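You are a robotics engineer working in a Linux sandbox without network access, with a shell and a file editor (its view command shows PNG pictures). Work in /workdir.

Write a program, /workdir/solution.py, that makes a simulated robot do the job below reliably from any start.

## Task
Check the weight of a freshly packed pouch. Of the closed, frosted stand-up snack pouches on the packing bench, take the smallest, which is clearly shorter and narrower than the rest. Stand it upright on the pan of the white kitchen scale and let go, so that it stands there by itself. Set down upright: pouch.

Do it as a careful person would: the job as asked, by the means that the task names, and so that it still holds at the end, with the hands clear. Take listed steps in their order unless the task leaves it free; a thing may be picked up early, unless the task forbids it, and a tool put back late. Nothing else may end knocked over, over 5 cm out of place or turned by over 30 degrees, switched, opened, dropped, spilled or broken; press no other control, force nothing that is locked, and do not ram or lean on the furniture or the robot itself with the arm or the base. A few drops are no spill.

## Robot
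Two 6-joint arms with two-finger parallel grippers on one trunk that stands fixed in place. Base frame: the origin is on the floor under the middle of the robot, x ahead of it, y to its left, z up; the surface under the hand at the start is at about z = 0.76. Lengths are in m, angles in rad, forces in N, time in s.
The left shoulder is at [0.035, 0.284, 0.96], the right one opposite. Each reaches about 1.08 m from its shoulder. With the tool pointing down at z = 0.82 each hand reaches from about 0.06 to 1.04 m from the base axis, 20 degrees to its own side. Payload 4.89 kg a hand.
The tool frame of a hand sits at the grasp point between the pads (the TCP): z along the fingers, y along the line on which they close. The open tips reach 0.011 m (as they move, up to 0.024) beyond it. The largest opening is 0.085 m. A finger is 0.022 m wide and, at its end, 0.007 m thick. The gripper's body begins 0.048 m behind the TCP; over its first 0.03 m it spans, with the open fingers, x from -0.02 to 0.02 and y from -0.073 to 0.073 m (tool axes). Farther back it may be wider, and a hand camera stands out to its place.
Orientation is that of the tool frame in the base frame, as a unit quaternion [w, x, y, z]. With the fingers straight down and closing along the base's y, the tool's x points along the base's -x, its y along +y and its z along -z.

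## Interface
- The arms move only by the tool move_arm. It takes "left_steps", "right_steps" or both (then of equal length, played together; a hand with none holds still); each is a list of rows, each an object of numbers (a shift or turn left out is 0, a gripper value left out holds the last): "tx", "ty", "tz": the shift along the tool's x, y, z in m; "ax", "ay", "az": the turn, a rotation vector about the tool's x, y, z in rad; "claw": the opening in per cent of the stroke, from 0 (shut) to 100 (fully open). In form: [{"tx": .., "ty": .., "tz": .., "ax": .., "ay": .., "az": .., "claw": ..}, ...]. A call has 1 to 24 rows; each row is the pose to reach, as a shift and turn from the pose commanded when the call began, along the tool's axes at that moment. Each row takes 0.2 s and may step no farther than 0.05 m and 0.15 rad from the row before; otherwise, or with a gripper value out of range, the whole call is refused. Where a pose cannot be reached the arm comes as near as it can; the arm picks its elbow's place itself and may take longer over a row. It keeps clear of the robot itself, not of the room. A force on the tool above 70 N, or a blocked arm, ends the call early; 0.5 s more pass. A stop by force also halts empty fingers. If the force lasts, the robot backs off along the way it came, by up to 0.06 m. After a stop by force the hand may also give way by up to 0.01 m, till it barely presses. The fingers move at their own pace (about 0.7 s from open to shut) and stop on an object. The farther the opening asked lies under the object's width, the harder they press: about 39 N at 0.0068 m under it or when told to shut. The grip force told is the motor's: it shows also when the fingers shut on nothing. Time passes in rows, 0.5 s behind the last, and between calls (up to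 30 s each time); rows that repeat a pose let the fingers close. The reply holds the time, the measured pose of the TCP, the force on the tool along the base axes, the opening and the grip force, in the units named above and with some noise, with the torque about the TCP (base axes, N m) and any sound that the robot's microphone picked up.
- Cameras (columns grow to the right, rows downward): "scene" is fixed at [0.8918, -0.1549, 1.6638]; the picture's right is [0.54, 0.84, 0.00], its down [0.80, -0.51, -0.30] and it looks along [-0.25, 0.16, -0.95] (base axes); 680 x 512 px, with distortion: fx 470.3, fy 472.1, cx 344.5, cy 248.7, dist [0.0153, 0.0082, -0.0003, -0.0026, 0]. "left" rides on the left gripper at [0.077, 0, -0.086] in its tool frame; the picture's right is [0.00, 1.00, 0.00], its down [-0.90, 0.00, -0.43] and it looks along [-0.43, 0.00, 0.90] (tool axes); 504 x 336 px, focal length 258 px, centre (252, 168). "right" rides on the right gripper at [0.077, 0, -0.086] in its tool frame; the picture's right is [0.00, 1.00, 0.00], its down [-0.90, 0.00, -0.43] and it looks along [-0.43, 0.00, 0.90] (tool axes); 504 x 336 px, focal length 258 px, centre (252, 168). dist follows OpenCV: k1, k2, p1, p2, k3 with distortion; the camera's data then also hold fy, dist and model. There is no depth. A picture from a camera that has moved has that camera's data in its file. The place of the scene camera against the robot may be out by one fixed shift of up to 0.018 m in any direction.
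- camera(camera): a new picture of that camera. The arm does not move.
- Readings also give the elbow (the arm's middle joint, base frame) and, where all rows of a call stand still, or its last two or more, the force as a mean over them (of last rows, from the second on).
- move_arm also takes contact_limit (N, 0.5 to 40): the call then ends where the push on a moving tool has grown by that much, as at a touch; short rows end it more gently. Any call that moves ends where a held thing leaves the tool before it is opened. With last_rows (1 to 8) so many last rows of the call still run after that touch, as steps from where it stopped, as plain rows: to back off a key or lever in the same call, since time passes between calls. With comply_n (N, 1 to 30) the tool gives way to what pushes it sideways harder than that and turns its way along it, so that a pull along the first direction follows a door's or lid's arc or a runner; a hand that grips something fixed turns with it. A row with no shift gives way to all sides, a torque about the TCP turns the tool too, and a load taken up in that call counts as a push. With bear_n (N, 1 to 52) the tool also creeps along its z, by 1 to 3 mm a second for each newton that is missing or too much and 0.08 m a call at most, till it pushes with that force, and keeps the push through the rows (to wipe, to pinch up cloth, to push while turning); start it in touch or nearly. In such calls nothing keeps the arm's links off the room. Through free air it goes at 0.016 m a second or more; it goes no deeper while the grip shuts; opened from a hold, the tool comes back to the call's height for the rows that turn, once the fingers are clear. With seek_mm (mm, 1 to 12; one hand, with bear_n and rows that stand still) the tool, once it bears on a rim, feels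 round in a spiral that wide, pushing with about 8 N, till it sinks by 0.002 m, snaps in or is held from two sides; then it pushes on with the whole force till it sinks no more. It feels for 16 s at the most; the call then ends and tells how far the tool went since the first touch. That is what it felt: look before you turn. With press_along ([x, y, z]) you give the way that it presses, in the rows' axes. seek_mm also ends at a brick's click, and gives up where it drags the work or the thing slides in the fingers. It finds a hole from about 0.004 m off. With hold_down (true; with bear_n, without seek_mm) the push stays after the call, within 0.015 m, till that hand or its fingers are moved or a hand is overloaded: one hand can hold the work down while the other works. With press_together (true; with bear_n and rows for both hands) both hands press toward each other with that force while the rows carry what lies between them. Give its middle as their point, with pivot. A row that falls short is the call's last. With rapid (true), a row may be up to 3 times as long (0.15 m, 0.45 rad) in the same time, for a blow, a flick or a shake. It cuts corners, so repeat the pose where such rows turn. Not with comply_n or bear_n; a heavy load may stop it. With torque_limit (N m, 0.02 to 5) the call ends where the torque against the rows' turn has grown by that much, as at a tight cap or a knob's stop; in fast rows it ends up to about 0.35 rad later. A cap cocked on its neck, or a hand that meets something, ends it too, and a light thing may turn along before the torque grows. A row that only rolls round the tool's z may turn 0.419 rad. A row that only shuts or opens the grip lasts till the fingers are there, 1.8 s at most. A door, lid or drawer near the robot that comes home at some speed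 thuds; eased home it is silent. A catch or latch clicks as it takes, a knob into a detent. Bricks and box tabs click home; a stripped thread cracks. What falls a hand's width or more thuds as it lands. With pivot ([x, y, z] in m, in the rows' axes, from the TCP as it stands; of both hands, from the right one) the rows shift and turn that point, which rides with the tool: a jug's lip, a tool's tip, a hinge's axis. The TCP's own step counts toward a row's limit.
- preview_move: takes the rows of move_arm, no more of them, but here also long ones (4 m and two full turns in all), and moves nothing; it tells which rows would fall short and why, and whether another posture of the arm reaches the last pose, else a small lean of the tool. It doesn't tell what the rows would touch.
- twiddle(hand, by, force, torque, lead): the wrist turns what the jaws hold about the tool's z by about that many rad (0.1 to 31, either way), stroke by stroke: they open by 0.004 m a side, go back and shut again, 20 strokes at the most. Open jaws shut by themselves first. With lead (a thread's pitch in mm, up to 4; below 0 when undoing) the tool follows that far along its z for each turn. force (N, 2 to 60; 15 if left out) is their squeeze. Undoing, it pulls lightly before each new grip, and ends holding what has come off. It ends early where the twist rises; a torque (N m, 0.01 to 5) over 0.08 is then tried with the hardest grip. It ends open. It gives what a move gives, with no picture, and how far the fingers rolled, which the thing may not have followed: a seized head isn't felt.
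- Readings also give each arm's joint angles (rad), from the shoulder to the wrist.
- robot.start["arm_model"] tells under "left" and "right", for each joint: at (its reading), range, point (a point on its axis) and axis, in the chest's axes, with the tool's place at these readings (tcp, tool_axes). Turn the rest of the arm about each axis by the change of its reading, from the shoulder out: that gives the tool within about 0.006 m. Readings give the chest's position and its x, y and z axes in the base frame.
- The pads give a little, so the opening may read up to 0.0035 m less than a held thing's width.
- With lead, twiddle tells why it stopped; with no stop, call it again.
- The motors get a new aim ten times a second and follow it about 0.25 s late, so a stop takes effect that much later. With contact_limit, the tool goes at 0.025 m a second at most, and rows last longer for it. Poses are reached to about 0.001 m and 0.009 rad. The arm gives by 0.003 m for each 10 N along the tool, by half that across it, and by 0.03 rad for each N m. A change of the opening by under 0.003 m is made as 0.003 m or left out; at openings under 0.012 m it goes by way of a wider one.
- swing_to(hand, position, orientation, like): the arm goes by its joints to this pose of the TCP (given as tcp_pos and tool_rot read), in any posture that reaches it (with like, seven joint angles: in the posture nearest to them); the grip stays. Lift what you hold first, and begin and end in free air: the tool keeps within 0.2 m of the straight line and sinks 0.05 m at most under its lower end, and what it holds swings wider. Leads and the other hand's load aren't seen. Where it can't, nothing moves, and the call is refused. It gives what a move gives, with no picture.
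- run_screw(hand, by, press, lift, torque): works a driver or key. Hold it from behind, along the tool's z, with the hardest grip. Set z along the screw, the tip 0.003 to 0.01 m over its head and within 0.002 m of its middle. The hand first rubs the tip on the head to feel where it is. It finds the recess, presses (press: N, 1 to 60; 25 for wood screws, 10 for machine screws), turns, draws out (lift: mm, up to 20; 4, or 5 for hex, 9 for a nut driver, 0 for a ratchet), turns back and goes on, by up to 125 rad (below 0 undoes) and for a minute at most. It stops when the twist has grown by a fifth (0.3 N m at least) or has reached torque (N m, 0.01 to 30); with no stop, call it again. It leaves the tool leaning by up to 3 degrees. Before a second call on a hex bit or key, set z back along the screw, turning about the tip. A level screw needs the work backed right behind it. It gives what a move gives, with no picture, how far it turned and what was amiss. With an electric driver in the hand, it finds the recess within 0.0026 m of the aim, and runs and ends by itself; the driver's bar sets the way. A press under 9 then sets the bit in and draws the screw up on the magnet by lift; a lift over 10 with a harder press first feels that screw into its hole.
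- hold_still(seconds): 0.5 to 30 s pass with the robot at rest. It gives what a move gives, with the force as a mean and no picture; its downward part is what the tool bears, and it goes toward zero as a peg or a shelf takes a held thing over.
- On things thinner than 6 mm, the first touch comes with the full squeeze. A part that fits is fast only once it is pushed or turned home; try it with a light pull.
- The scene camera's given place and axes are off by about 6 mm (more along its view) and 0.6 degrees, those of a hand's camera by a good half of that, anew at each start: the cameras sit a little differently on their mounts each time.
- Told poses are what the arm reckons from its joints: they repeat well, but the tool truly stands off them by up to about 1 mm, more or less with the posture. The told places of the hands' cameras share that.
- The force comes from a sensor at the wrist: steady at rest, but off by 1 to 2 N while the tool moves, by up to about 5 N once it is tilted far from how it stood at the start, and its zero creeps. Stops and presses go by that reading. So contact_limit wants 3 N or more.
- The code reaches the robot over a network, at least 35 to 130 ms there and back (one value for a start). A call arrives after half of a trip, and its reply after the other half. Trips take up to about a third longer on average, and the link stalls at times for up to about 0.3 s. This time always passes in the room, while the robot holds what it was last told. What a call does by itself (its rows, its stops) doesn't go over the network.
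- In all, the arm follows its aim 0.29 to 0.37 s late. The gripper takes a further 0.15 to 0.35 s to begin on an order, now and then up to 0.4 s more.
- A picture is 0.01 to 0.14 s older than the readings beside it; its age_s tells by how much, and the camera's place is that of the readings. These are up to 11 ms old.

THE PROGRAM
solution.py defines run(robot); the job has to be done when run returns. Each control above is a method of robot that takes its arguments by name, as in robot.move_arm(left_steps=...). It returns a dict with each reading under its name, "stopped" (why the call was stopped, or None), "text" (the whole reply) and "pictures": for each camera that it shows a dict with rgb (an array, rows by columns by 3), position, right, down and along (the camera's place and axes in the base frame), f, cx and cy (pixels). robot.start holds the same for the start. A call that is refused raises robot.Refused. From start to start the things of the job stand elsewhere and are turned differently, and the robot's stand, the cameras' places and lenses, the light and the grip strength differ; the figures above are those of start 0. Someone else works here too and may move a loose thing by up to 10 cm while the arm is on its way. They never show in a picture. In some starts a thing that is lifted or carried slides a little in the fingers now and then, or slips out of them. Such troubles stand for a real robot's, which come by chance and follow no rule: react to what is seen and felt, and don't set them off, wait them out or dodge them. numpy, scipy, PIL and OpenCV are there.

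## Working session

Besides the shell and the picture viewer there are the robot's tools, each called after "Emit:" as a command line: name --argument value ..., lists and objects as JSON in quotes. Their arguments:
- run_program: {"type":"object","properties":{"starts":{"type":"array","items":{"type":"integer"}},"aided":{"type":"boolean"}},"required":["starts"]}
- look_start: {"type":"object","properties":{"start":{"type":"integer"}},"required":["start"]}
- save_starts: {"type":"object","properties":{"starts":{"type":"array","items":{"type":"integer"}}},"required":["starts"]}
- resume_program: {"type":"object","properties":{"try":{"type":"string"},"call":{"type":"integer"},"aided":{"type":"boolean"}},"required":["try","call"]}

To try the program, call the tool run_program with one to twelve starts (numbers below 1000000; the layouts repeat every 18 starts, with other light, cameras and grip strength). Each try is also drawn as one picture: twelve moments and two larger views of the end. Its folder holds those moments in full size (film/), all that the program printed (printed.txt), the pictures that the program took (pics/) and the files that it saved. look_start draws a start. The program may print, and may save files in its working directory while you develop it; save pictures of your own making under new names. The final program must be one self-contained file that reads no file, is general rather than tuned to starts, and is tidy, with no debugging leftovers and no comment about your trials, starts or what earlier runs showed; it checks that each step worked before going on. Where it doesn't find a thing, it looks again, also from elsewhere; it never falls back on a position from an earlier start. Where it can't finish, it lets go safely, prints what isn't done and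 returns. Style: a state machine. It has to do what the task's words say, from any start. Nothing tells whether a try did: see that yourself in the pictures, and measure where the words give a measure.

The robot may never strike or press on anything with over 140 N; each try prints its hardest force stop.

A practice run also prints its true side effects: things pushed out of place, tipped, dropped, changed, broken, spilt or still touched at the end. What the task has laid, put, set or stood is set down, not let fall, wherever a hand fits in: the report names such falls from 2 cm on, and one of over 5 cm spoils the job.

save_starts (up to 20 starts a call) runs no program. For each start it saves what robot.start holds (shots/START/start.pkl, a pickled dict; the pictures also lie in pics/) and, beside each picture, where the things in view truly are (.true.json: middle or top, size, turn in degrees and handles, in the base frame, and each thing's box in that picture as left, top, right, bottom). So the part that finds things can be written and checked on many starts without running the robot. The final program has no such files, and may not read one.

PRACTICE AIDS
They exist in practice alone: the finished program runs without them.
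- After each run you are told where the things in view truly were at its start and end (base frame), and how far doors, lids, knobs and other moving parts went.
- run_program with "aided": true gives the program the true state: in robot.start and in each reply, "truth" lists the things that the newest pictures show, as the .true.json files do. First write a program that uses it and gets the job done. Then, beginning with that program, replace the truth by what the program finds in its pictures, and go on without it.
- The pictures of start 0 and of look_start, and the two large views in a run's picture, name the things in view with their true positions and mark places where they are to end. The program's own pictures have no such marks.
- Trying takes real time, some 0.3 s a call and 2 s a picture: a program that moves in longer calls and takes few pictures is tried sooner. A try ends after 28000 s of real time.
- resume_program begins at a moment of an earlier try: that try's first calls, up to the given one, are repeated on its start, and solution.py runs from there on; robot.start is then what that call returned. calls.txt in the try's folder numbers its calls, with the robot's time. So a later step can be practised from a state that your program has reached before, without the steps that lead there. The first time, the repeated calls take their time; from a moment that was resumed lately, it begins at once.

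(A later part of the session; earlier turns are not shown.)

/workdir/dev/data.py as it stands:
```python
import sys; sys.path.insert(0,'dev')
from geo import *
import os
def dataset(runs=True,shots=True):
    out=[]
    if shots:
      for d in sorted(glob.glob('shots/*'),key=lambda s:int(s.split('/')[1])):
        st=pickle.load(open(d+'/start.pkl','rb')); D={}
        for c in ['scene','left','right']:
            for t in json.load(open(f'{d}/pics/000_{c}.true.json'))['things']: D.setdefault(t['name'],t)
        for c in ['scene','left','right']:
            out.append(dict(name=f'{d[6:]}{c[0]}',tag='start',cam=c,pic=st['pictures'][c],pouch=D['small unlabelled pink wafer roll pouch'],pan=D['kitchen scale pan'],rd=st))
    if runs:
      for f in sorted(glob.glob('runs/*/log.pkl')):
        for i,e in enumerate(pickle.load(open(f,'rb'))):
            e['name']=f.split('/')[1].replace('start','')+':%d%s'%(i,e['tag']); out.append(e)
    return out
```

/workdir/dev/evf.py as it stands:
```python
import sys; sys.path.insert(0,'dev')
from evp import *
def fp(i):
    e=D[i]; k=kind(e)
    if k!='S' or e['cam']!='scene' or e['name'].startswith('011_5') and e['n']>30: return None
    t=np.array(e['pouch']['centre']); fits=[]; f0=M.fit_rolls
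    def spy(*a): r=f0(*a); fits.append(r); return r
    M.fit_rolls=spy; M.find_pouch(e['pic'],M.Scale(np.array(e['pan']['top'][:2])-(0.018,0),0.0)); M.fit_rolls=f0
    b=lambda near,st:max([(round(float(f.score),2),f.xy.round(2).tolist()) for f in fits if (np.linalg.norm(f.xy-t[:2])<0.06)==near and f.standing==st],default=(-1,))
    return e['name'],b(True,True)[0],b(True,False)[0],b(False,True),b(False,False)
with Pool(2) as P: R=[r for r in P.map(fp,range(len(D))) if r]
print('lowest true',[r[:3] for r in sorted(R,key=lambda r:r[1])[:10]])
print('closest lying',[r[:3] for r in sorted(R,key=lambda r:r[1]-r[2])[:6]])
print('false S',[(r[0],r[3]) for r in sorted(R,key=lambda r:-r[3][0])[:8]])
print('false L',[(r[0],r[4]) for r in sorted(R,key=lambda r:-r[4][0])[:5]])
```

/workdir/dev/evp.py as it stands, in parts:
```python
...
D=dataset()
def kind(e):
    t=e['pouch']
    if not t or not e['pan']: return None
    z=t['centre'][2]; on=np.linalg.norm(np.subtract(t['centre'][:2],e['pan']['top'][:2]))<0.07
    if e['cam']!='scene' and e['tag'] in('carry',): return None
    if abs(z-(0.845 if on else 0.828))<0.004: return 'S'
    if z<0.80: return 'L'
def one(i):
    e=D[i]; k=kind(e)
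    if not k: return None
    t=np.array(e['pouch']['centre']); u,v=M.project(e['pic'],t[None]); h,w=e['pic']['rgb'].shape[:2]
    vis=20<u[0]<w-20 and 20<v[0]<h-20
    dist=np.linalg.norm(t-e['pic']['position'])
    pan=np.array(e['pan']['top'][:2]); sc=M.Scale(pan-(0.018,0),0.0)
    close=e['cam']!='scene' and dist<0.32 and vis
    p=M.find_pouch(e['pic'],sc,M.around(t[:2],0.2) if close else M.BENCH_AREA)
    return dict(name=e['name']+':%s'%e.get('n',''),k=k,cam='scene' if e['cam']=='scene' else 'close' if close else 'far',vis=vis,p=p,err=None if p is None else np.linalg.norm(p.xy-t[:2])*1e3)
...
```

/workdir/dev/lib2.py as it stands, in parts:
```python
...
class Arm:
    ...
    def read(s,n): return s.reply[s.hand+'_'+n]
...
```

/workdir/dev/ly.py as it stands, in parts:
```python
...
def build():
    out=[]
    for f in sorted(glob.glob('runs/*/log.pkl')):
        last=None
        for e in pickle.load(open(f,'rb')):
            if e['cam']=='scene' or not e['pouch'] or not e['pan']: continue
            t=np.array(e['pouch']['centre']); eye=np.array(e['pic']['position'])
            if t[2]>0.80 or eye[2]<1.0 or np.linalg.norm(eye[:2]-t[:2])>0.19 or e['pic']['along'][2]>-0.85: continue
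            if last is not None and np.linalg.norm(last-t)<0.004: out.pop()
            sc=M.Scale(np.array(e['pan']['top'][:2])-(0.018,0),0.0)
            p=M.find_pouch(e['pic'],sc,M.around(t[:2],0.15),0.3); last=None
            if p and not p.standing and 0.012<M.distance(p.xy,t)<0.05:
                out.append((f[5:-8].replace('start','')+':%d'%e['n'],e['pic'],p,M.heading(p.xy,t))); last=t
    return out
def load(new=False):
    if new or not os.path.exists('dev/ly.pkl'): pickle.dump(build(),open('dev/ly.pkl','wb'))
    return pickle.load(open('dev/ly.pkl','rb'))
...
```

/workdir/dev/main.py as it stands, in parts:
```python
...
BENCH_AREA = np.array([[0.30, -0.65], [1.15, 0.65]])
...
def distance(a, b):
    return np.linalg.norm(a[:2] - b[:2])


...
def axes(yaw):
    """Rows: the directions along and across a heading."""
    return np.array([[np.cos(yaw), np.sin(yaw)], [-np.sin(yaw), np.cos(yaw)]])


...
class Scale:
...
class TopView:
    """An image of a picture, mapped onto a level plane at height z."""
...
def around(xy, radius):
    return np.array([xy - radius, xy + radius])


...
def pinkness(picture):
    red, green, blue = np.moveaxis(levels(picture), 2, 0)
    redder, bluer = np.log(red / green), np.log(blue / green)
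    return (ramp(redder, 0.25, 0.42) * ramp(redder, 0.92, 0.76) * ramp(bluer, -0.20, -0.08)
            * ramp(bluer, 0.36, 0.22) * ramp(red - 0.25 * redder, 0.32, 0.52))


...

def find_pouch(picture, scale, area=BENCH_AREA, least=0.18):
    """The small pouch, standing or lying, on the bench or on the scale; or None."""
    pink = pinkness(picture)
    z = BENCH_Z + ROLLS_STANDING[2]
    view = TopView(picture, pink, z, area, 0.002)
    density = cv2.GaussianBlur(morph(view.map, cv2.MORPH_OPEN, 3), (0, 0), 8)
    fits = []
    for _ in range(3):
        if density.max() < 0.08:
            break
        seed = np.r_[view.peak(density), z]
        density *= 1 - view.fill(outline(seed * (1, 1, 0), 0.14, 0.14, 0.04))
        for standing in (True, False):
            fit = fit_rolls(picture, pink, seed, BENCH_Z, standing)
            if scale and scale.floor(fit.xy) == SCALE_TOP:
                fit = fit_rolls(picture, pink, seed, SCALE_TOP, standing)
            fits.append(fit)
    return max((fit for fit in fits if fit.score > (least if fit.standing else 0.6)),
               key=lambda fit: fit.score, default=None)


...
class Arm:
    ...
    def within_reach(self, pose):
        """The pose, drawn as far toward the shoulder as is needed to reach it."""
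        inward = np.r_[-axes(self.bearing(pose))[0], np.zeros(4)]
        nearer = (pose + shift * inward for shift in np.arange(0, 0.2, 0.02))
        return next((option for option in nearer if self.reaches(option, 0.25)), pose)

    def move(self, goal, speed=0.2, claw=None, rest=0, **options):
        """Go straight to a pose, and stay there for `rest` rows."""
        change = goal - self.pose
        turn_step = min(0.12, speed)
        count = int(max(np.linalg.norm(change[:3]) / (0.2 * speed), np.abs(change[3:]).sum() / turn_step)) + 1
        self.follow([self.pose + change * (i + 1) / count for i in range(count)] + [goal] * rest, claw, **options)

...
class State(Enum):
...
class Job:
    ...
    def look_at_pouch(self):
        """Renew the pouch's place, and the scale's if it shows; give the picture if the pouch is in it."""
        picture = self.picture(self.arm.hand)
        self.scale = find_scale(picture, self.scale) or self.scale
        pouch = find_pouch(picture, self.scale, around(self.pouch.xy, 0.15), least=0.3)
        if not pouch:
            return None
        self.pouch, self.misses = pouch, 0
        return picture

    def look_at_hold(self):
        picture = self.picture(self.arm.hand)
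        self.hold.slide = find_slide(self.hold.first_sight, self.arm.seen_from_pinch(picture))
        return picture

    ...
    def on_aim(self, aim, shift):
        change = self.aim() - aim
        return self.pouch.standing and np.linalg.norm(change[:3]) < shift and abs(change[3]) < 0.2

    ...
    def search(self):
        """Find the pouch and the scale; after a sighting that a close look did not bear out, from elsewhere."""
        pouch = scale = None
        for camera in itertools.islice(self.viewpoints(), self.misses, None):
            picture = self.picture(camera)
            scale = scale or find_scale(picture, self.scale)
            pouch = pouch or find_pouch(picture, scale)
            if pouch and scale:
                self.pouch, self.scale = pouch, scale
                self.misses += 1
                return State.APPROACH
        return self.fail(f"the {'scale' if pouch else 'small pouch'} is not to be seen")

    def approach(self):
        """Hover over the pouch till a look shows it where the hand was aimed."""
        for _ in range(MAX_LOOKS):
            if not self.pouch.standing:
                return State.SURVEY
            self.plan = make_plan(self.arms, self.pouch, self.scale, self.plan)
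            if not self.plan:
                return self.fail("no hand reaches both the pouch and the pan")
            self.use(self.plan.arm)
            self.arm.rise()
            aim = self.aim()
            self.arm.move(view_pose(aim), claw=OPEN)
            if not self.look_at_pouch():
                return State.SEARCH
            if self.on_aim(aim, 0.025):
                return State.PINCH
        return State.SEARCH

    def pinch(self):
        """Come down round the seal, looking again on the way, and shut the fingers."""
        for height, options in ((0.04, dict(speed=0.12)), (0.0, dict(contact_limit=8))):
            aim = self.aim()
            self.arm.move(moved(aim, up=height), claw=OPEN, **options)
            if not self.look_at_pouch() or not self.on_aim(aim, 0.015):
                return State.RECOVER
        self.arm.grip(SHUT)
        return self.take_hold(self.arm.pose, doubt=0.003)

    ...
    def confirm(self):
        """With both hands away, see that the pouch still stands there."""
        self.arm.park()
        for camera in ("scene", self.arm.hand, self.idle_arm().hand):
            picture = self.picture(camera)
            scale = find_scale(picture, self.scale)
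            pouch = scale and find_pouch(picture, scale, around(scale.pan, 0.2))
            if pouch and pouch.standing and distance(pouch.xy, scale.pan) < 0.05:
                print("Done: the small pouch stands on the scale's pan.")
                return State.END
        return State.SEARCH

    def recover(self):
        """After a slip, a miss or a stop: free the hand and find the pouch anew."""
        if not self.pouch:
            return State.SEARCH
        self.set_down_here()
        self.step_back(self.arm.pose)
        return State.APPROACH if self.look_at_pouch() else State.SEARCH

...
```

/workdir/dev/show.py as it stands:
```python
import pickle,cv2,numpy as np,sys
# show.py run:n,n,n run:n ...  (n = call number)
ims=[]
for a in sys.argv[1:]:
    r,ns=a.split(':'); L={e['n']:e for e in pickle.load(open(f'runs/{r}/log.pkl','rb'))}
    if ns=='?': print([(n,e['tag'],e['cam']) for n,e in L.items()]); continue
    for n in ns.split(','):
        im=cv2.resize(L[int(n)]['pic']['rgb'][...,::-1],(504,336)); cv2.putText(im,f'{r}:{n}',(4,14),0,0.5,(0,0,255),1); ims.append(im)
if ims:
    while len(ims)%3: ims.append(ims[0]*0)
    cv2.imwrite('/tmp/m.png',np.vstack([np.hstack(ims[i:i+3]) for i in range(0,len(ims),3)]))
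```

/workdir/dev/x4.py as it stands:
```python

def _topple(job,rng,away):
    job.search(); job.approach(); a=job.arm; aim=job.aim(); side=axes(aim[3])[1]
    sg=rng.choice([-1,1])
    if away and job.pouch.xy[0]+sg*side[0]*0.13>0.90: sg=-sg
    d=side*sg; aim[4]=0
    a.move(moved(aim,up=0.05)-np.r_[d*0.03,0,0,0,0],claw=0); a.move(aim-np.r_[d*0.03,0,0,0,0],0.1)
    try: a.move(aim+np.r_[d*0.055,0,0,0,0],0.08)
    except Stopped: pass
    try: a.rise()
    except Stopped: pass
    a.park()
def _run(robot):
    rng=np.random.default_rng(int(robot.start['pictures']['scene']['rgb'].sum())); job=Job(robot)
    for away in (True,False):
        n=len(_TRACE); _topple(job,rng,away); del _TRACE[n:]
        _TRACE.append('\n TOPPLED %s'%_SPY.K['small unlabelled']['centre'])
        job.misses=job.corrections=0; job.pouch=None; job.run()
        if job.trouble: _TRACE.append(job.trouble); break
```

```bash
cd /workdir; awk '/STATE carry/,0' runs/020_start104/trace.txt | sed -E 's/F \[[^]]*\] //; s/t=[0-9.]+ //' | cut -c1-130 | grep -v "scale: none" | head -75; echo; grep -B3 -A3 "STATE recover" runs/020_start108/trace.txt | sed -E 's/F \[[^]]*\] //; s/t=[0-9.]+ //' | cut -c1-130;  python3 dev/show.py 020_start104:? | cut -c1-700
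```

```text
STATE carry
  23 r [ 0.7326 -0.2664  0.9387] op 0.0017 g 15 pouch [0.727, -0.27, 0.863] rel [-7. -1.] below 76 
STATE lower
  24 r [ 0.7342 -0.2661  0.9097] op 0.0017 g 15 pouch [0.73, -0.271, 0.835] rel [-6. -3.] below 75 
  25 r [ 0.7344 -0.2661  0.9057] op 0.0017 g 15 pouch [0.731, -0.27, 0.831] rel [-5. -2.] below 75 
  26 r [ 0.7343 -0.2662  0.9024] op 0.0012 g 15 pouch [0.731, -0.271, 0.829] rel [-5. -3.] below 73 
  27 r [ 0.7341 -0.2664  0.8999] op 0.0017 g 15 pouch [0.731, -0.271, 0.828] rel [-5. -3.] below 72 
  28 r [ 0.7341 -0.2661  0.897 ] op 0.0017 g 15 pouch [0.731, -0.271, 0.828] rel [-5. -3.] below 69 
  29 r [ 0.7343 -0.266   0.8941] op 0.0017 g 15 pouch [0.731, -0.272, 0.826] rel [-5. -4.] below 68 
STATE release
  30 r [ 0.7343 -0.266   0.8941] op 0.0139 g 0 pouch [0.727, -0.276, 0.827] rel [-11.  -6.] below 67 
  31 r [ 0.7342 -0.266   0.8941] op 0.0597 g 0 pouch [0.728, -0.279, 0.827] rel [-11.  -9.] below 67 
  32 r [ 0.7346 -0.2656  0.9593] op 0.0597 g 0 pouch [0.728, -0.279, 0.827] rel [-11. -10.] below 132 
  33 r [ 0.7221 -0.2711  1.0106] op 0.0853 g 0 pouch [0.728, -0.279, 0.827] rel [  2. -10.] below 184 
STATE inspect
  pouch: none
STATE search
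  scale: [0.639 0.274] yaw 1 scene err [ -9. -12.]
  pouch: [ 0.728 -0.283] yaw 23 floor 0.760 standing 0.46 err [-1. -4.] true [0.728, -0.279, 0.827]
STATE approach
  plan right [23.  0. 10.]
  36 r [ 0.7131 -0.2885  0.9919] op 0.0853 g 0 pouch [0.728, -0.279, 0.827] rel [17.  3.] below 165 
  pouch: [ 0.724 -0.278] yaw 22 floor 0.760 standing 0.30 err [-4.  3.] true [0.728, -0.279, 0.827]
STATE pinch
  38 r [ 0.7206 -0.2782  0.9336] op 0.0853 g 0 pouch [0.728, -0.279, 0.827] rel [ 7. -4.] below 107 
  pouch: none
STATE recover
  40 r [ 0.7205 -0.2782  0.9336] op 0.0592 g 0 pouch [0.728, -0.279, 0.827] rel [ 7. -4.] below 107 
  41 r [ 0.7191 -0.2791  0.9585] op 0.0592 g 0 pouch [0.728, -0.279, 0.827] rel [ 8. -3.] below 132 
  42 r [ 0.7066 -0.2838  1.0108] op 0.0853 g 0 pouch [0.728, -0.279, 0.827] rel [22. -4.] below 184 
  pouch: none
STATE search
  scale: [0.639 0.274] yaw 1 scene err [ -9. -12.]
  pouch: [ 0.728 -0.283] yaw 24 floor 0.760 standing 0.40 err [-1. -4.] true [0.728, -0.279, 0.827]
STATE approach
  plan right [24.  0. 10.]
  45 r [ 0.7132 -0.2884  0.9928] op 0.0853 g 0 pouch [0.728, -0.279, 0.827] rel [17.  3.] below 166 
  pouch: [ 0.723 -0.279] yaw 202 floor 0.760 standing 0.45 err [ 5. -2.] true [0.728, -0.279, 0.827]
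STATE pinch
  47 r [ 0.7204 -0.279   0.9338] op 0.0853 g 0 pouch [0.728, -0.279, 0.827] rel [ 7. -3.] below 107 
  pouch: none
STATE recover
  49 r [ 0.7203 -0.2789  0.9338] op 0.0592 g 0 pouch [0.728, -0.279, 0.827] rel [ 7. -3.] below 107 
  50 r [ 0.7178 -0.2799  0.9589] op 0.0592 g 0 pouch [0.728, -0.279, 0.827] rel [10. -3.] below 132 
  51 r [ 0.7052 -0.2849  1.01  ] op 0.0853 g 0 pouch [0.728, -0.279, 0.827] rel [23. -3.] below 183 
  pouch: none
STATE search
  scale: [0.639 0.274] yaw 1 scene err [ -9. -12.]
  pouch: [ 0.728 -0.283] yaw 202 floor 0.760 standing 0.38 err [1. 4.] true [0.728, -0.279, 0.827]
STATE approach
  plan right [22.  0. 10.]
  54 r [ 0.7131 -0.2882  0.9921] op 0.0853 g 0 pouch [0.728, -0.279, 0.827] rel [17.  3.] below 165 
  pouch: none
STATE search
  56 r [ 0.3395 -0.5592  1.1013] op 0.0853 g 0 pouch [0.728, -0.279, 0.827] rel [ 461. -130.] below 274 
  scale: [0.639 0.274] yaw 1 scene err [ -9. -12.]
  pouch: [ 0.728 -0.283] yaw 22 floor 0.760 standing 0.35 err [-1. -4.] true [0.728, -0.279, 0.827]
STATE approach
  plan right [22.  0. 10.]
  58 r [ 0.7124 -0.289   0.9932] op 0.0853 g 0 pouch [0.728, -0.279, 0.827] rel [18.  3.] below 166 
  pouch: none
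STATE search
  60 r [ 0.3392 -0.5593  1.1022] op 0.0853 g 0 pouch [0.728, -0.279, 0.827] rel [ 461. -130.] below 275 
  pouch: [ 0.719 -0.282] yaw 24 floor 0.760 standing 0.70 err [-9.  1.] true [0.728, -0.279, 0.827]
  scale: [0.65  0.285] yaw -0 left err [ 2. -1.]
STATE approach
  plan right [24.  0. 15.]
  63 r [ 0.6968 -0.2914  0.9906] op 0.0853 g 0 pouch [0.728, -0.279, 0.827] rel [34. -1.] below 164 
  pouch: none
STATE search
  65 r [ 0.3396 -0.5595  1.1015] op 0.0853 g 0 pouch [0.728, -0.279, 0.827] rel [ 461. -130.] below 274 
  scale: [0.65  0.285] yaw 0 left err [ 2. -1.]
  pouch: [ 0.809 -0.438] yaw 33 floor 0.760 LYING 0.86 err [ -19. -177.] true [0.728, -0.279, 0.827]
STATE approach
STATE survey

  18 r [ 0.8085 -0.0723  0.7939] op 0.0017 g 20 pouch [0.86, -0.101, 0.777] rel [  5. -59.] below 17 
STATE stand_up
  19 r [ 0.9047 -0.1377  0.9209] op 0.0000 g 19 pouch [0.902, -0.147, 0.838] rel [-9. -3.] below 83 
STATE recover
  20 r [ 0.9049 -0.1375  0.9201] op 0.0597 g 0 pouch [0.902, -0.145, 0.824] rel [-8. -2.] below 96 
  21 r [ 0.9043 -0.137   0.9593] op 0.0597 g 0 pouch [0.902, -0.145, 0.824] rel [-8. -3.] below 135 
  22 r [ 0.8979 -0.1472  1.0109] op 0.0853 g 0 pouch [0.902, -0.145, 0.824] rel [ 4. -2.] below 187 
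--
  35 r [ 0.8976 -0.1487  0.9108] op 0.0000 g 19 pouch [0.894, -0.157, 0.828] rel [-9. -1.] below 83 
  36 r [ 0.8975 -0.1486  0.9076] op 0.0003 g 18 pouch [0.894, -0.157, 0.827] rel [-9. -2.] below 81 
  37 r [ 0.8976 -0.1484  0.9045] op 0.0003 g 19 pouch [0.894, -0.156, 0.825] rel [-8. -1.] below 80 
STATE recover
  38 r [ 0.8976 -0.1484  0.9045] op 0.0139 g 0 pouch [0.897, -0.153, 0.824] rel [-4. -2.] below 81 
  39 r [ 0.8976 -0.1484  0.9045] op 0.0600 g 0 pouch [0.897, -0.153, 0.824] rel [-4. -2.] below 81 
  40 r [ 0.8968 -0.148   0.9585] op 0.0600 g 0 pouch [0.897, -0.153, 0.824] rel [-4. -3.] below 135 
--
STATE lower
  53 r [ 0.9013 -0.1446  0.9107] op 0.0000 g 20 pouch [0.892, -0.166, 0.824] rel [-23.  -4.] below 87 stopped in row 5 (right hand
LOWER: stopped in row 5 (right hand): the held thing left the tool; the commanded pose is now the measured one
STATE recover
  54 r [ 0.9011 -0.145   0.911 ] op 0.0139 g 0 pouch [0.89, -0.166, 0.824] rel [-24.  -2.] below 87 
  55 r [ 0.9011 -0.145   0.911 ] op 0.0600 g 0 pouch [0.89, -0.166, 0.824] rel [-24.  -2.] below 87 
  56 r [ 0.901  -0.1447  0.9583] op 0.0600 g 0 pouch [0.89, -0.166, 0.824] rel [-24.  -3.] below 134 
--
  84 r [ 0.8892 -0.1535  0.8932] op 0.0012 g 19 pouch [0.888, -0.155, 0.824] rel [-2.  1.] below 69 
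STATE lift
  86 r [ 0.8891 -0.1531  0.9388] op 0.0000 g 16 pouch [0.888, -0.156, 0.823] rel [-3.  0.] below 116 
STATE recover
  87 r [ 0.8894 -0.153   0.9381] op 0.0139 g 0 pouch [0.889, -0.157, 0.824] rel [-4. -1.] below 114 
  88 r [ 0.8894 -0.153   0.9381] op 0.0592 g 0 pouch [0.889, -0.157, 0.824] rel [-4. -1.] below 114 
  89 r [ 0.889  -0.1529  0.9577] op 0.0592 g 0 pouch [0.889, -0.157, 0.824] rel [-4. -1.] below 134 
--
  132 l [0.6749 0.1071 0.938 ] op 0.0012 g 20 pouch [0.676, 0.108, 0.854] rel [1. 0.] below 84 
STATE lift
  134 l [0.6749 0.1071 0.9381] op 0.0003 g 20 pouch [0.676, 0.107, 0.854] rel [ 1. -1.] below 84 
STATE recover
  135 l [0.6749 0.1071 0.9381] op 0.0139 g 0 pouch [0.706, 0.121, 0.842] rel [34. -5.] below 96 
  136 l [0.6749 0.1071 0.9381] op 0.0597 g 0 pouch [0.706, 0.12, 0.842] rel [33. -6.] below 96 
  137 l [0.675  0.1071 0.9579] op 0.0597 g 0 pouch [0.706, 0.12, 0.842] rel [33. -6.] below 116 
--
STATE lift
  148 l [0.7    0.1176 0.938 ] op 0.0000 g 21 pouch [0.703, 0.124, 0.841] rel [6. 4.] below 97 stopped in row 5 (left hand): the h
LIFT: stopped in row 5 (left hand): the held thing left the tool; the commanded pose is now the measured one
STATE recover
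  149 l [0.6999 0.1176 0.9379] op 0.0139 g 0 pouch [0.704, 0.123, 0.841] rel [6. 2.] below 97 
  150 l [0.6999 0.1176 0.9379] op 0.0597 g 0 pouch [0.704, 0.123, 0.841] rel [6. 2.] below 97 
  151 l [0.6997 0.1175 0.9584] op 0.0597 g 0 pouch [0.704, 0.123, 0.841] rel [7. 2.] below 117 
[(1, 'search', 'scene'), (4, 'approach', 'right'), (10, 'search', 'scene'), (12, 'survey', 'right'), (20, 'stand_up', 'right'), (22, 'lift', 'right'), (34, 'inspect', 'right'), (35, 'search', 'scene'), (37, 'approach', 'right'), (39, 'pinch', 'right'), (43, 'recover', 'right'), (44, 'search', 'scene'), (46, 'approach', 'right'), (48, 'pinch', 'right'), (52, 'recover', 'right'), (53, 'search', 'scene'), (55, 'approach', 'right'), (57, 'search', 'scene'), (59, 'approach', 'right'), (61, 'search', 'right'), (62, 'search', 'left'), (64, 'approach', 'right'), (66, 'search', 'left'), (68, 'survey', 'right'), (70, 'approach', 'right'), (71, 'search', 'scene'), (73, 'approach', 'right'), (75, 'searc
```

```bash
cd /workdir; python3 dev/show.py 020_start104:4,34,37,39,57,68; python3 - <<'EOF'
import sys; sys.path.insert(0,'/workdir/dev')
import main as M, pickle, cv2, numpy as np
L={e['n']:e for e in pickle.load(open('/workdir/runs/020_start104/log.pkl','rb'))}
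im=cv2.imread('/tmp/m.png')
row=np.hstack([np.dstack([M.pinkness(L[n]['pic'])*255]*3) for n in (4,34,39)]).astype(np.uint8)
cv2.imwrite('/tmp/m.png',np.vstack([im,row]))
EOF
```

```text
(no output)
```

View /tmp/m.png

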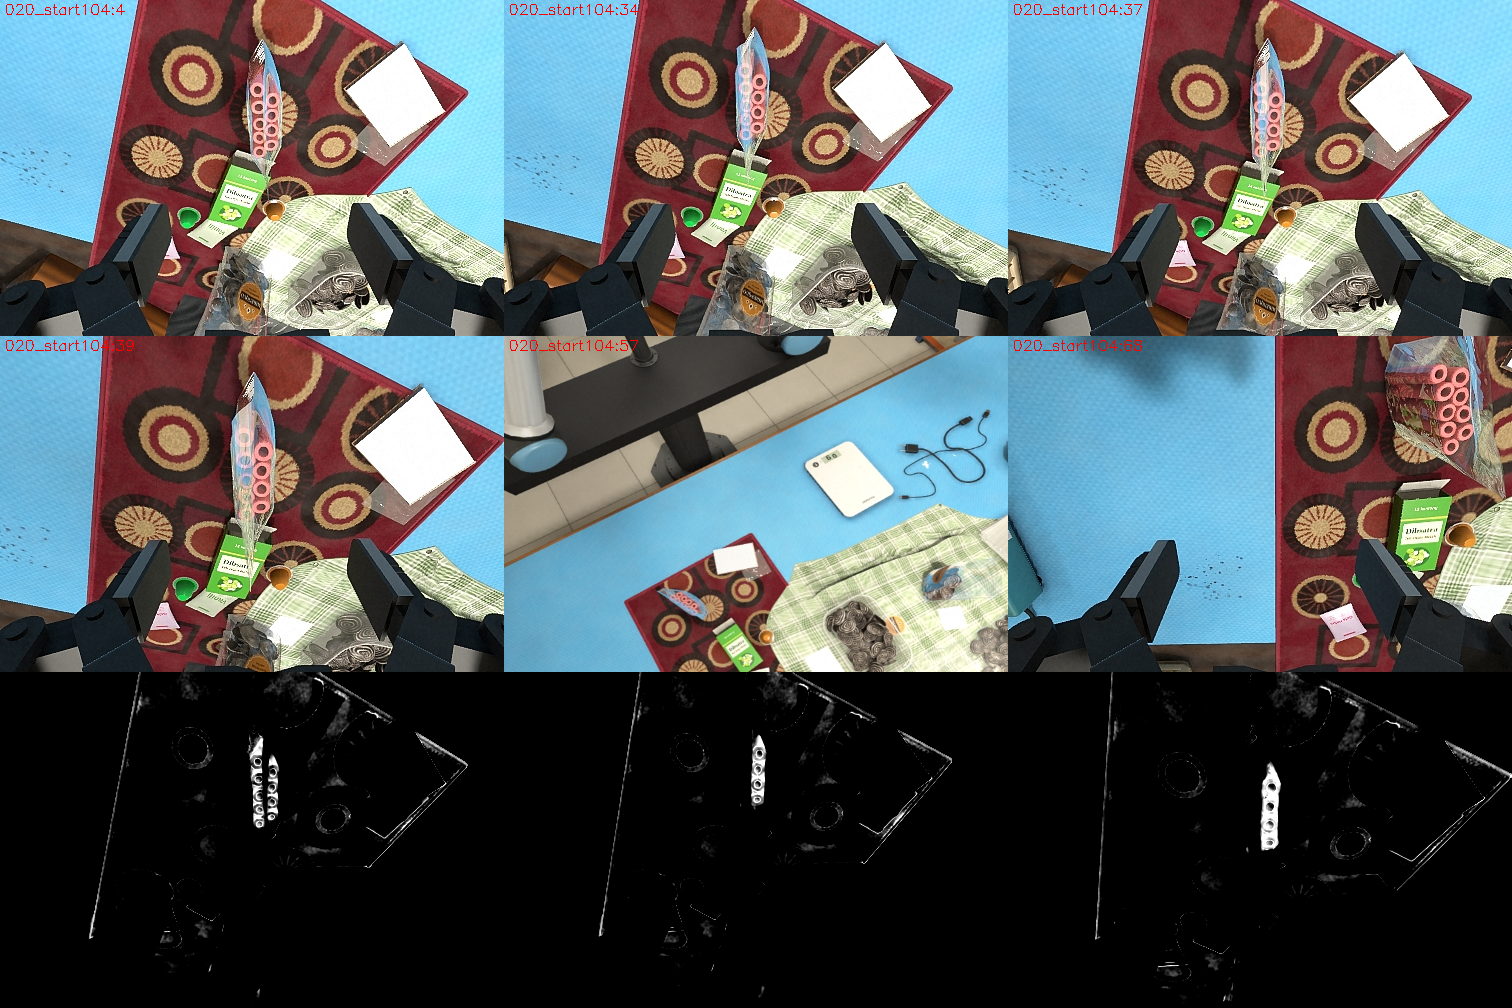

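```bash
cd /workdir; cat > dev/evc.py <<'EOF'
import sys; sys.path.insert(0,'dev')
from evp import *
def fp(i):
    e=D[i]; k=kind(e)
    if k!='S' or e['cam']=='scene' or e['tag'] not in('approach','pinch','inspect','recover','survey'): return None
    t=np.array(e['pouch']['centre'])
    if np.linalg.norm(t-e['pic']['position'])>0.32 or e['rd'][e['cam']+'_opening']<0.02: return None
    fits=[]; f0=M.fit_rolls
    def spy(*a): r=f0(*a); fits.append(r); return r
    M.fit_rolls=spy; M.find_pouch(e['pic'],M.Scale(np.array(e['pan']['top'][:2])-(0.018,0),0.0),M.around(t[:2],0.17)); M.fit_rolls=f0
    b=lambda near,st:max([(round(float(f.score),2),int(1e3*np.linalg.norm(f.xy-t[:2]))) for f in fits if (np.linalg.norm(f.xy-t[:2])<0.04)==near and f.standing==st],default=(-1,0))
    return e['name']+':%d'%e['n'],b(True,True),b(True,False),b(False,True),b(False,False)
if __name__=='__main__':
    with Pool(2) as P: R=[r for r in P.map(fp,range(len(D))) if r]
    print(len(R),'score pct',np.percentile([r[1][0] for r in R],[1,5,25,50]).round(2),'err',np.percentile([r[1][1] for r in R],[50,90,99,100]))
    print('lowest true',[r[:2] for r in sorted(R,key=lambda r:r[1])[:16]])
    print('worst err',[r[:2] for r in sorted(R,key=lambda r:-r[1][1])[:8]])
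    print('closest lying',[r[:3] for r in sorted(R,key=lambda r:r[1][0]-r[2][0])[:4]])
    print('false S',[(r[0],r[3]) for r in sorted(R,key=lambda r:-r[3][0])[:12]])
    print('false L',[(r[0],r[4]) for r in sorted(R,key=lambda r:-r[4][0])[:5]])
EOF
time python3 dev/evc.py
```

```text
multiprocessing.pool.RemoteTraceback: 
"""
Traceback (most recent call last):
  File "/workdir/dev/evc.py", line 7, in fp
    if np.linalg.norm(t-e['pic']['position'])>0.32 or e['rd'][e['cam']+'_opening']<0.02: return None
                                                      ~~~~~~~^^^^^^^^^^^^^^^^^^^^^
KeyError: 'right_opening'
"""

The above exception was the direct cause of the following exception:

Traceback (most recent call last):
  File "/workdir/dev/evc.py", line 14, in <module>
    with Pool(2) as P: R=[r for r in P.map(fp,range(len(D))) if r]
                                     ~~~~~^^^^^^^^^^^^^^^^^^
KeyError: 'right_opening'

real	0m1.686s
user	0m0.686s
sys	0m1.047s
```

View /workdir/runs/020_start108/film.png

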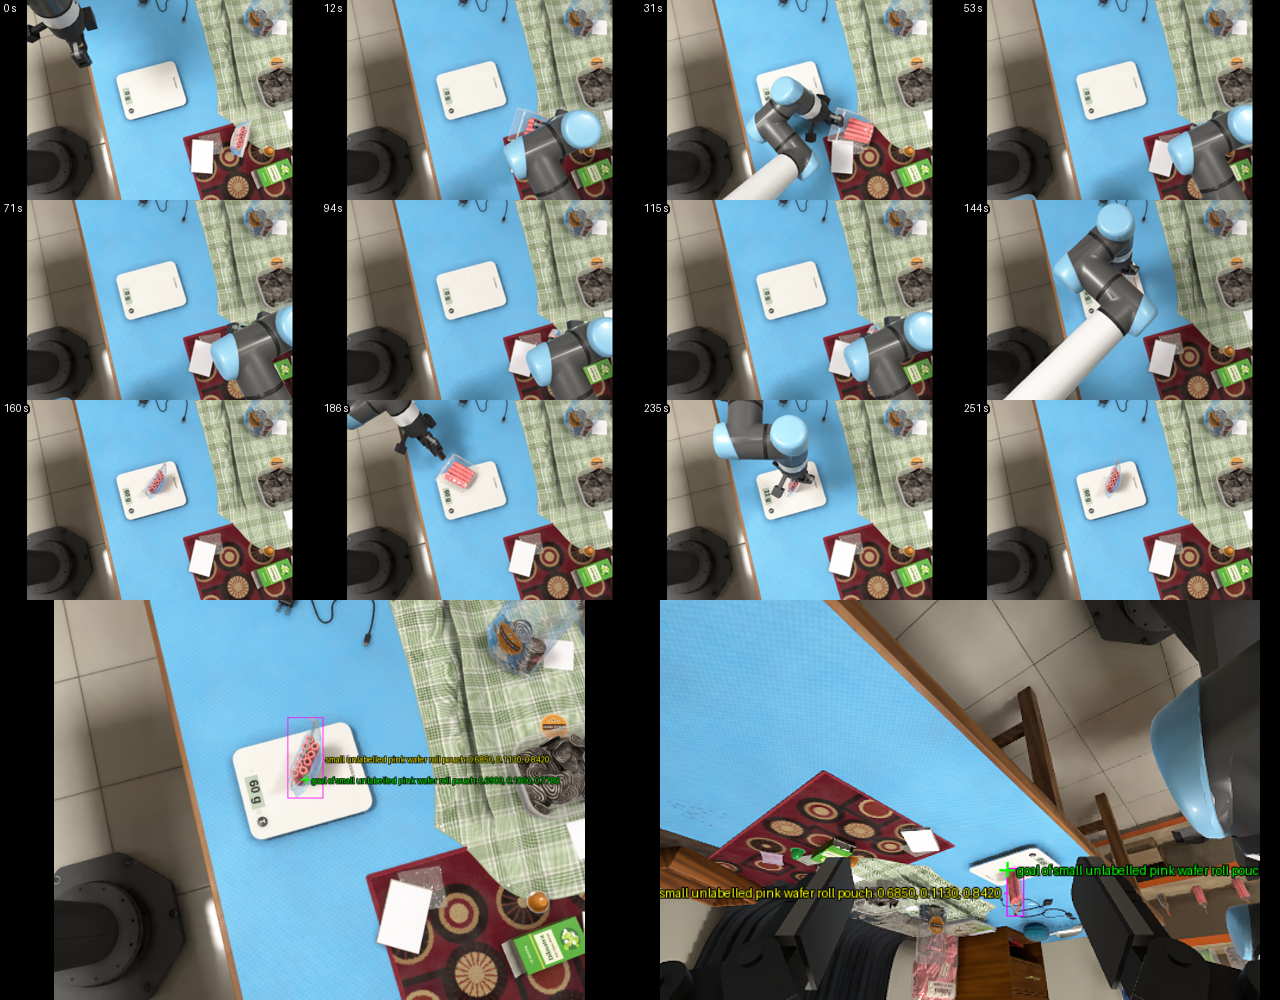

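```bash
cd /workdir; sed -i "s/ or e\['rd'\]\[e\['cam'\]+'_opening'\]<0.02//" dev/evc.py; time python3 dev/evc.py
```

```text
543 score pct [0.16 0.42 0.58 0.75] err [ 4.   11.   20.58 24.  ]
lowest true [('020_104:28approach:77', (-1, 0)), ('020_104:32pinch:84', (0.11, 8)), ('020_104:35approach:91', (0.12, 14)), ('020_104:26approach:73', (0.13, 5)), ('020_104:14recover:52', (0.14, 9)), ('020_104:33recover:88', (0.15, 6)), ('020_104:6inspect:34', (0.17, 11)), ('020_104:18approach:59', (0.18, 6)), ('020_104:10recover:43', (0.19, 8)), ('020_104:37approach:95', (0.2, 5)), ('020_104:24approach:70', (0.22, 7)), ('020_104:40approach:100', (0.23, 7)), ('020_104:16approach:55', (0.24, 4)), ('020_104:9pinch:39', (0.26, 14)), ('020_104:13pinch:48', (0.28, 13)), ('020_104:8approach:37', (0.3, 4))]
worst err [('019_104:16pinch:79', (0.55, 24)), ('019_104:21pinch:93', (0.56, 24)), ('019_104:27pinch:112', (0.56, 23)), ('019_104:33pinch:131', (0.56, 23)), ('019_104:38pinch:145', (0.55, 23)), ('018_102:4pinch:10', (0.47, 21)), ('018_100:4pinch:10', (0.52, 20)), ('012_2:71pinch:196', (0.6, 17))]
closest lying [('020_104:35approach:91', (0.12, 14), (0.14, 18)), ('020_104:26approach:73', (0.13, 5), (0.15, 23)), ('020_104:28approach:77', (-1, 0), (-1, 0)), ('020_104:14recover:52', (0.14, 9), (0.13, 22))]
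false S [('012_5:3pinch:8', (0.49, 206)), ('012_5:11pinch:30', (0.49, 208)), ('018_5:3pinch:8', (0.48, 205)), ('010_5:3pinch:8', (0.47, 208)), ('012_5:19pinch:52', (0.44, 197)), ('012_5:72pinch:198', (0.39, 179)), ('011_5:3pinch:8', (0.37, 170)), ('012_5:64pinch:176', (0.35, 150)), ('012_5:35pinch:96', (0.33, 192)), ('012_5:59pinch:162', (0.32, 156)), ('012_5:27pinch:74', (0.29, 208)), ('012_5:51pinch:140', (0.29, 170))]
false L [('012_2:19pinch:52', (0.53, 43)), ('018_5:12pinch:32', (0.53, 45)), ('012_2:11pinch:30', (0.52, 40)), ('012_2:35pinch:96', (0.52, 42)), ('012_2:67pinch:184', (0.52, 42))]
real	0m26.226s
user	0m46.428s
sys	0m1.742s
```

```bash
cd /workdir; python3 - <<'EOF'
s=open('dev/main.py').read()
def rep(a,b,n=1):
    global s
    assert s.count(a)==n,(a,s.count(a)); s=s.replace(a,b)
rep('''def find_pouch(picture, scale, area=BENCH_AREA, least=0.18):
    """The small pouch, standing or lying, on the bench or on the scale; or None."""
''','''def find_pouch(picture, scale, near=None):
    """The small pouch, standing or lying, on the bench or on the scale; or None.

    Where it is expected near a place, it has to fit the better the farther off it is.
    """
    def merit(fit):
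        return fit.score if near is None else fit.score - 0.07 - 1.5 * distance(fit.xy, near)

''')
rep("    view = TopView(picture, pink, z, area, 0.002)\n    density","    view = TopView(picture, pink, z, BENCH_AREA if near is None else around(near, 0.17), 0.002)\n    density")
rep('''    return max((fit for fit in fits if fit.score > (least if fit.standing else 0.6)),
               key=lambda fit: fit.score, default=None)
''','''    good = (fit for fit in fits if merit(fit) > 0.18 and (fit.standing or fit.score > 0.6))
    return max(good, key=merit, default=None)
''')
rep("find_pouch(picture, self.scale, around(self.pouch.xy, 0.15), least=0.3)","find_pouch(picture, self.scale, near=self.pouch.xy)")
rep("find_pouch(picture, scale, around(scale.pan, 0.2))","find_pouch(picture, scale)")
rep('''    def look_at_hold(self):''','''    def look_twice(self):
        """Look at the pouch; as glare on the film may hide it, if need be once more from aside."""
        if self.look_at_pouch():
            return True
        aside = self.arm.pose + np.r_[0.07 * axes(self.arm.pose[3])[1], np.zeros(4)]
        self.arm.move(self.arm.within_reach(aside), 0.12)
        return bool(self.look_at_pouch())

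    def look_at_hold(self):''')
rep('''            if not self.look_at_pouch():
                return State.SEARCH
            if self.on_aim''','''            if not self.look_twice():
                return State.SEARCH
            if self.on_aim''')
rep("            if not self.look_at_pouch() or not self.on_aim(aim, 0.015):","            if self.look_at_pouch() and not self.on_aim(aim, 0.015):")
rep('''        if not self.look_at_pouch():
            return State.SEARCH
        offset''','''        if not self.look_twice():
            return State.SEARCH
        offset''')
rep("State.APPROACH if self.look_at_pouch() else State.SEARCH","State.APPROACH if self.look_twice() else State.SEARCH")
open('dev/main.py','w').write(s)
import re
for f in ('evp','evf','evc','ly'):
    x=open(f'dev/{f}.py').read()
    x=x.replace("M.around(t[:2],0.2) if close else M.BENCH_AREA","t[:2] if close else None").replace("M.around(t[:2],0.17)","t[:2]").replace("M.around(t[:2],0.15),0.3","t[:2]")
    open(f'dev/{f}.py','w').write(x)
x=open('dev/evc.py').read()
x=x.replace("    print(len(R),","    R=[r for r in R if not r[0].startswith('020_104')]\n    print(len(R),")
open('dev/evc.py','w').write(x)
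EOF
python3 dev/evc.py | head -2; python3 dev/evf.py; cat dev/main.py dev/harness.py dev/x4.py > solution.py
```

```text
521 score pct [0.37 0.45 0.6  0.76] err [ 4.  11.  20.8 24. ]
lowest true [('012_5:39pinch:108', (0.3, 13)), ('012_5:65pinch:178', (0.32, 5)), ('012_5:20pinch:54', (0.32, 17)), ('016_4:35approach:133', (0.33, 2)), ('016_4:37approach:141', (0.33, 4)), ('012_3:21pinch:56', (0.37, 17)), ('012_5:59pinch:162', (0.39, 2)), ('012_11:55pinch:152', (0.39, 9)), ('012_11:17approach:48', (0.4, 5)), ('012_11:15pinch:42', (0.41, 12)), ('019_104:12inspect:71', (0.42, 3)), ('018_3:5pinch:12', (0.42, 15)), ('012_5:64pinch:176', (0.43, 2)), ('012_5:60pinch:164', (0.43, 5)), ('012_5:68pinch:188', (0.43, 7)), ('012_3:13pinch:34', (0.43, 17))]
lowest true [('011_5:8search', 0.13, 0.05), ('20s', 0.26, 0.26), ('4s', 0.31, 0.12), ('005_4:0start', 0.31, 0.12), ('010_4:0search', 0.31, 0.12), ('016_4:0search', 0.31, 0.12), ('019_104:0search', 0.32, 0.18), ('020_104:0search', 0.32, 0.18), ('020_104:27search', 0.34, 0.09), ('020_104:36search', 0.34, 0.09)]
closest lying [('20s', 0.26, 0.26), ('011_5:8search', 0.13, 0.05), ('18s', 0.81, 0.72), ('019_104:0search', 0.32, 0.18), ('020_104:0search', 0.32, 0.18), ('4s', 0.31, 0.12)]
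false S [('018_102:8confirm', (0.21, [0.79, -0.08])), ('019_104:43confirm', (0.14, [0.73, -0.07])), ('019_104:44search', (0.14, [0.73, -0.07])), ('019_104:56confirm', (0.12, [0.73, -0.07])), ('019_107:22search', (0.1, [0.72, -0.04])), ('31s', (0.09, [0.66, -0.29])), ('019_103:20search', (0.09, [1.08, -0.33])), ('019_103:30confirm', (0.09, [1.08, -0.33]))]
false L [('005_7:11end', (0.29, [0.72, 0.32])), ('018_102:8confirm', (0.16, [0.82, -0.11])), ('018_102:0search', (0.11, [0.82, -0.11])), ('011_5:9search', (0.1, [0.73, -0.33])), ('018_5:24confirm', (0.1, [0.73, -0.34]))]
```

Emit:
resume_program --try "020_start104" --call 33 --aided true

```text
start 104: the program ran to its end; ended at 57 s after 0 calls; force stops 0; side effects: none; picture: runs/021_start104/film.png
truly, at the start (base frame, m): small unlabelled pink wafer roll pouch middle [0.743, -0.267, 0.828], turned 27.0 degrees; kitchen scale pan top [0.648, 0.286, 0.778], turned -90.0 degrees; kitchen scale tare button middle [0.544, 0.231, 0.779], slid to -0.0 (shut 0.0, open 0.002); kitchen scale middle [0.63, 0.286, 0.769], turned -90.0 degrees; memo pad middle [0.679, -0.12, 0.764], turned -110.0 degrees; tea carton flap middle [0.827, -0.238, 0.768], turned to 52.0 degrees (shut 0.0, open 88.0); clear wrapper middle [0.721, -0.09, 0.76], its own corners [[0.688, -0.051, 0.76], [0.68, -0.12, 0.76], [0.755, -0.128, 0.76], [0.762, -0.059, 0.76]], 100% lying open; charging cable tip middle [0.764, 0.384, 0.763], turned -122.0 degrees; tea carton middle [0.893, -0.234, 0.772], turned 94.0 degrees; foil tea packet middle [0.895, -0.233, 0.77], turned 94.0 degrees; mains lead plug middle [0.637, 0.503, 0.767], turned -128.0 degrees; jelly cup middle [0.905, -0.164, 0.772], turned -90.0 degrees
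truly, at the end (base frame, m): small unlabelled pink wafer roll pouch middle [0.728, -0.279, 0.827]; kitchen scale pan top [0.648, 0.286, 0.778], turned -90.0 degrees; tea carton flap middle [0.827, -0.238, 0.768], turned to 52.0 degrees (shut 0.0, open 88.0); memo pad middle [0.679, -0.12, 0.764], turned -110.0 degrees; tea carton middle [0.893, -0.234, 0.772], turned 94.0 degrees; foil tea packet middle [0.895, -0.233, 0.77], turned 94.0 degrees; clear wrapper middle [0.721, -0.09, 0.76], its own corners [[0.688, -0.051, 0.76], [0.68, -0.12, 0.76], [0.755, -0.128, 0.76], [0.762, -0.059, 0.76]], 100% lying open; jelly cup middle [0.905, -0.164, 0.772], turned -90.0 degrees; jelly cup middle [0.981, -0.285, 0.772], turned -90.0 degrees; vanilla sachet middle [0.997, -0.237, 0.764], turned -108.0 degrees; spiral biscuit pouch middle [1.052, -0.152, 0.856], turned -111.0 degrees; spiral biscuit middle [0.957, -0.013, 0.777], turned 137.0 degrees; spiral biscuit middle [0.952, 0.013, 0.791], turned 128.0 degrees; spiral biscuit middle [0.951, 0.01, 0.778], turned -111.0 degrees; sugar sachet middle [1.075, -0.308, 0.764], turned -62.0 degrees; spiral biscuit middle [0.978, 0.013, 0.805], turned -81.0 degrees
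truly, parts that move: kitchen scale tare button slides from 0 (shut) to 2 (open) mm: -0 at the start, -0 to -0 on the way, -0 at the end; tea carton flap turns from 0 (shut) to 88 (open) degrees: 52 at the start, 52 to 52 on the way, 52 at the end
TRACE Traceback (most recent call last):
  File "solution.py", line 908, in run
    try: _run(_SPY)
         ~~~~^^^^^^
  File "solution.py", line 927, in _run
    rng=np.random.default_rng(int(robot.start['pictures']['scene']['rgb'].sum())); job=Job(robot)
                                  ~~~~~~~~~~~~~~~~~~~~~~~^^^^^^^^^
KeyError: 'scene'
 END [  80. -565.   49.]
```

```bash
cd /workdir; cat dev/main.py dev/harness.py > solution.py
```

```text
(no output)
```

Emit:
resume_program --try "020_start104" --call 33 --aided true

```text
start 104: the program ran to its end; ended at 95 s after 26 calls; force stops 0; side effects: none; picture: runs/022_start104/film.png
truly, at the start (base frame, m): small unlabelled pink wafer roll pouch middle [0.743, -0.267, 0.828], turned 27.0 degrees; kitchen scale pan top [0.648, 0.286, 0.778], turned -90.0 degrees; kitchen scale tare button middle [0.544, 0.231, 0.779], slid to -0.0 (shut 0.0, open 0.002); kitchen scale middle [0.63, 0.286, 0.769], turned -90.0 degrees; memo pad middle [0.679, -0.12, 0.764], turned -110.0 degrees; tea carton flap middle [0.827, -0.238, 0.768], turned to 52.0 degrees (shut 0.0, open 88.0); clear wrapper middle [0.721, -0.09, 0.76], its own corners [[0.688, -0.051, 0.76], [0.68, -0.12, 0.76], [0.755, -0.128, 0.76], [0.762, -0.059, 0.76]], 100% lying open; charging cable tip middle [0.764, 0.384, 0.763], turned -122.0 degrees; tea carton middle [0.893, -0.234, 0.772], turned 94.0 degrees; foil tea packet middle [0.895, -0.233, 0.77], turned 94.0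 degrees; mains lead plug middle [0.637, 0.503, 0.767], turned -128.0 degrees; jelly cup middle [0.905, -0.164, 0.772], turned -90.0 degrees
truly, at the end (base frame, m): small unlabelled pink wafer roll pouch middle [0.642, 0.279, 0.845]; kitchen scale pan top [0.648, 0.286, 0.778], turned -90.0 degrees
truly, parts that move: kitchen scale tare button slides from 0 (shut) to 2 (open) mm: -0 at the start, -0 to -0 on the way, -0 at the end; tea carton flap turns from 0 (shut) to 88 (open) degrees: 52 at the start, 52 to 52 on the way, 52 at the end
TRACE SEARCH ap R0,10 pi li ca {4,10/6,13} lo re in co END [-6. -7. 67.]
```

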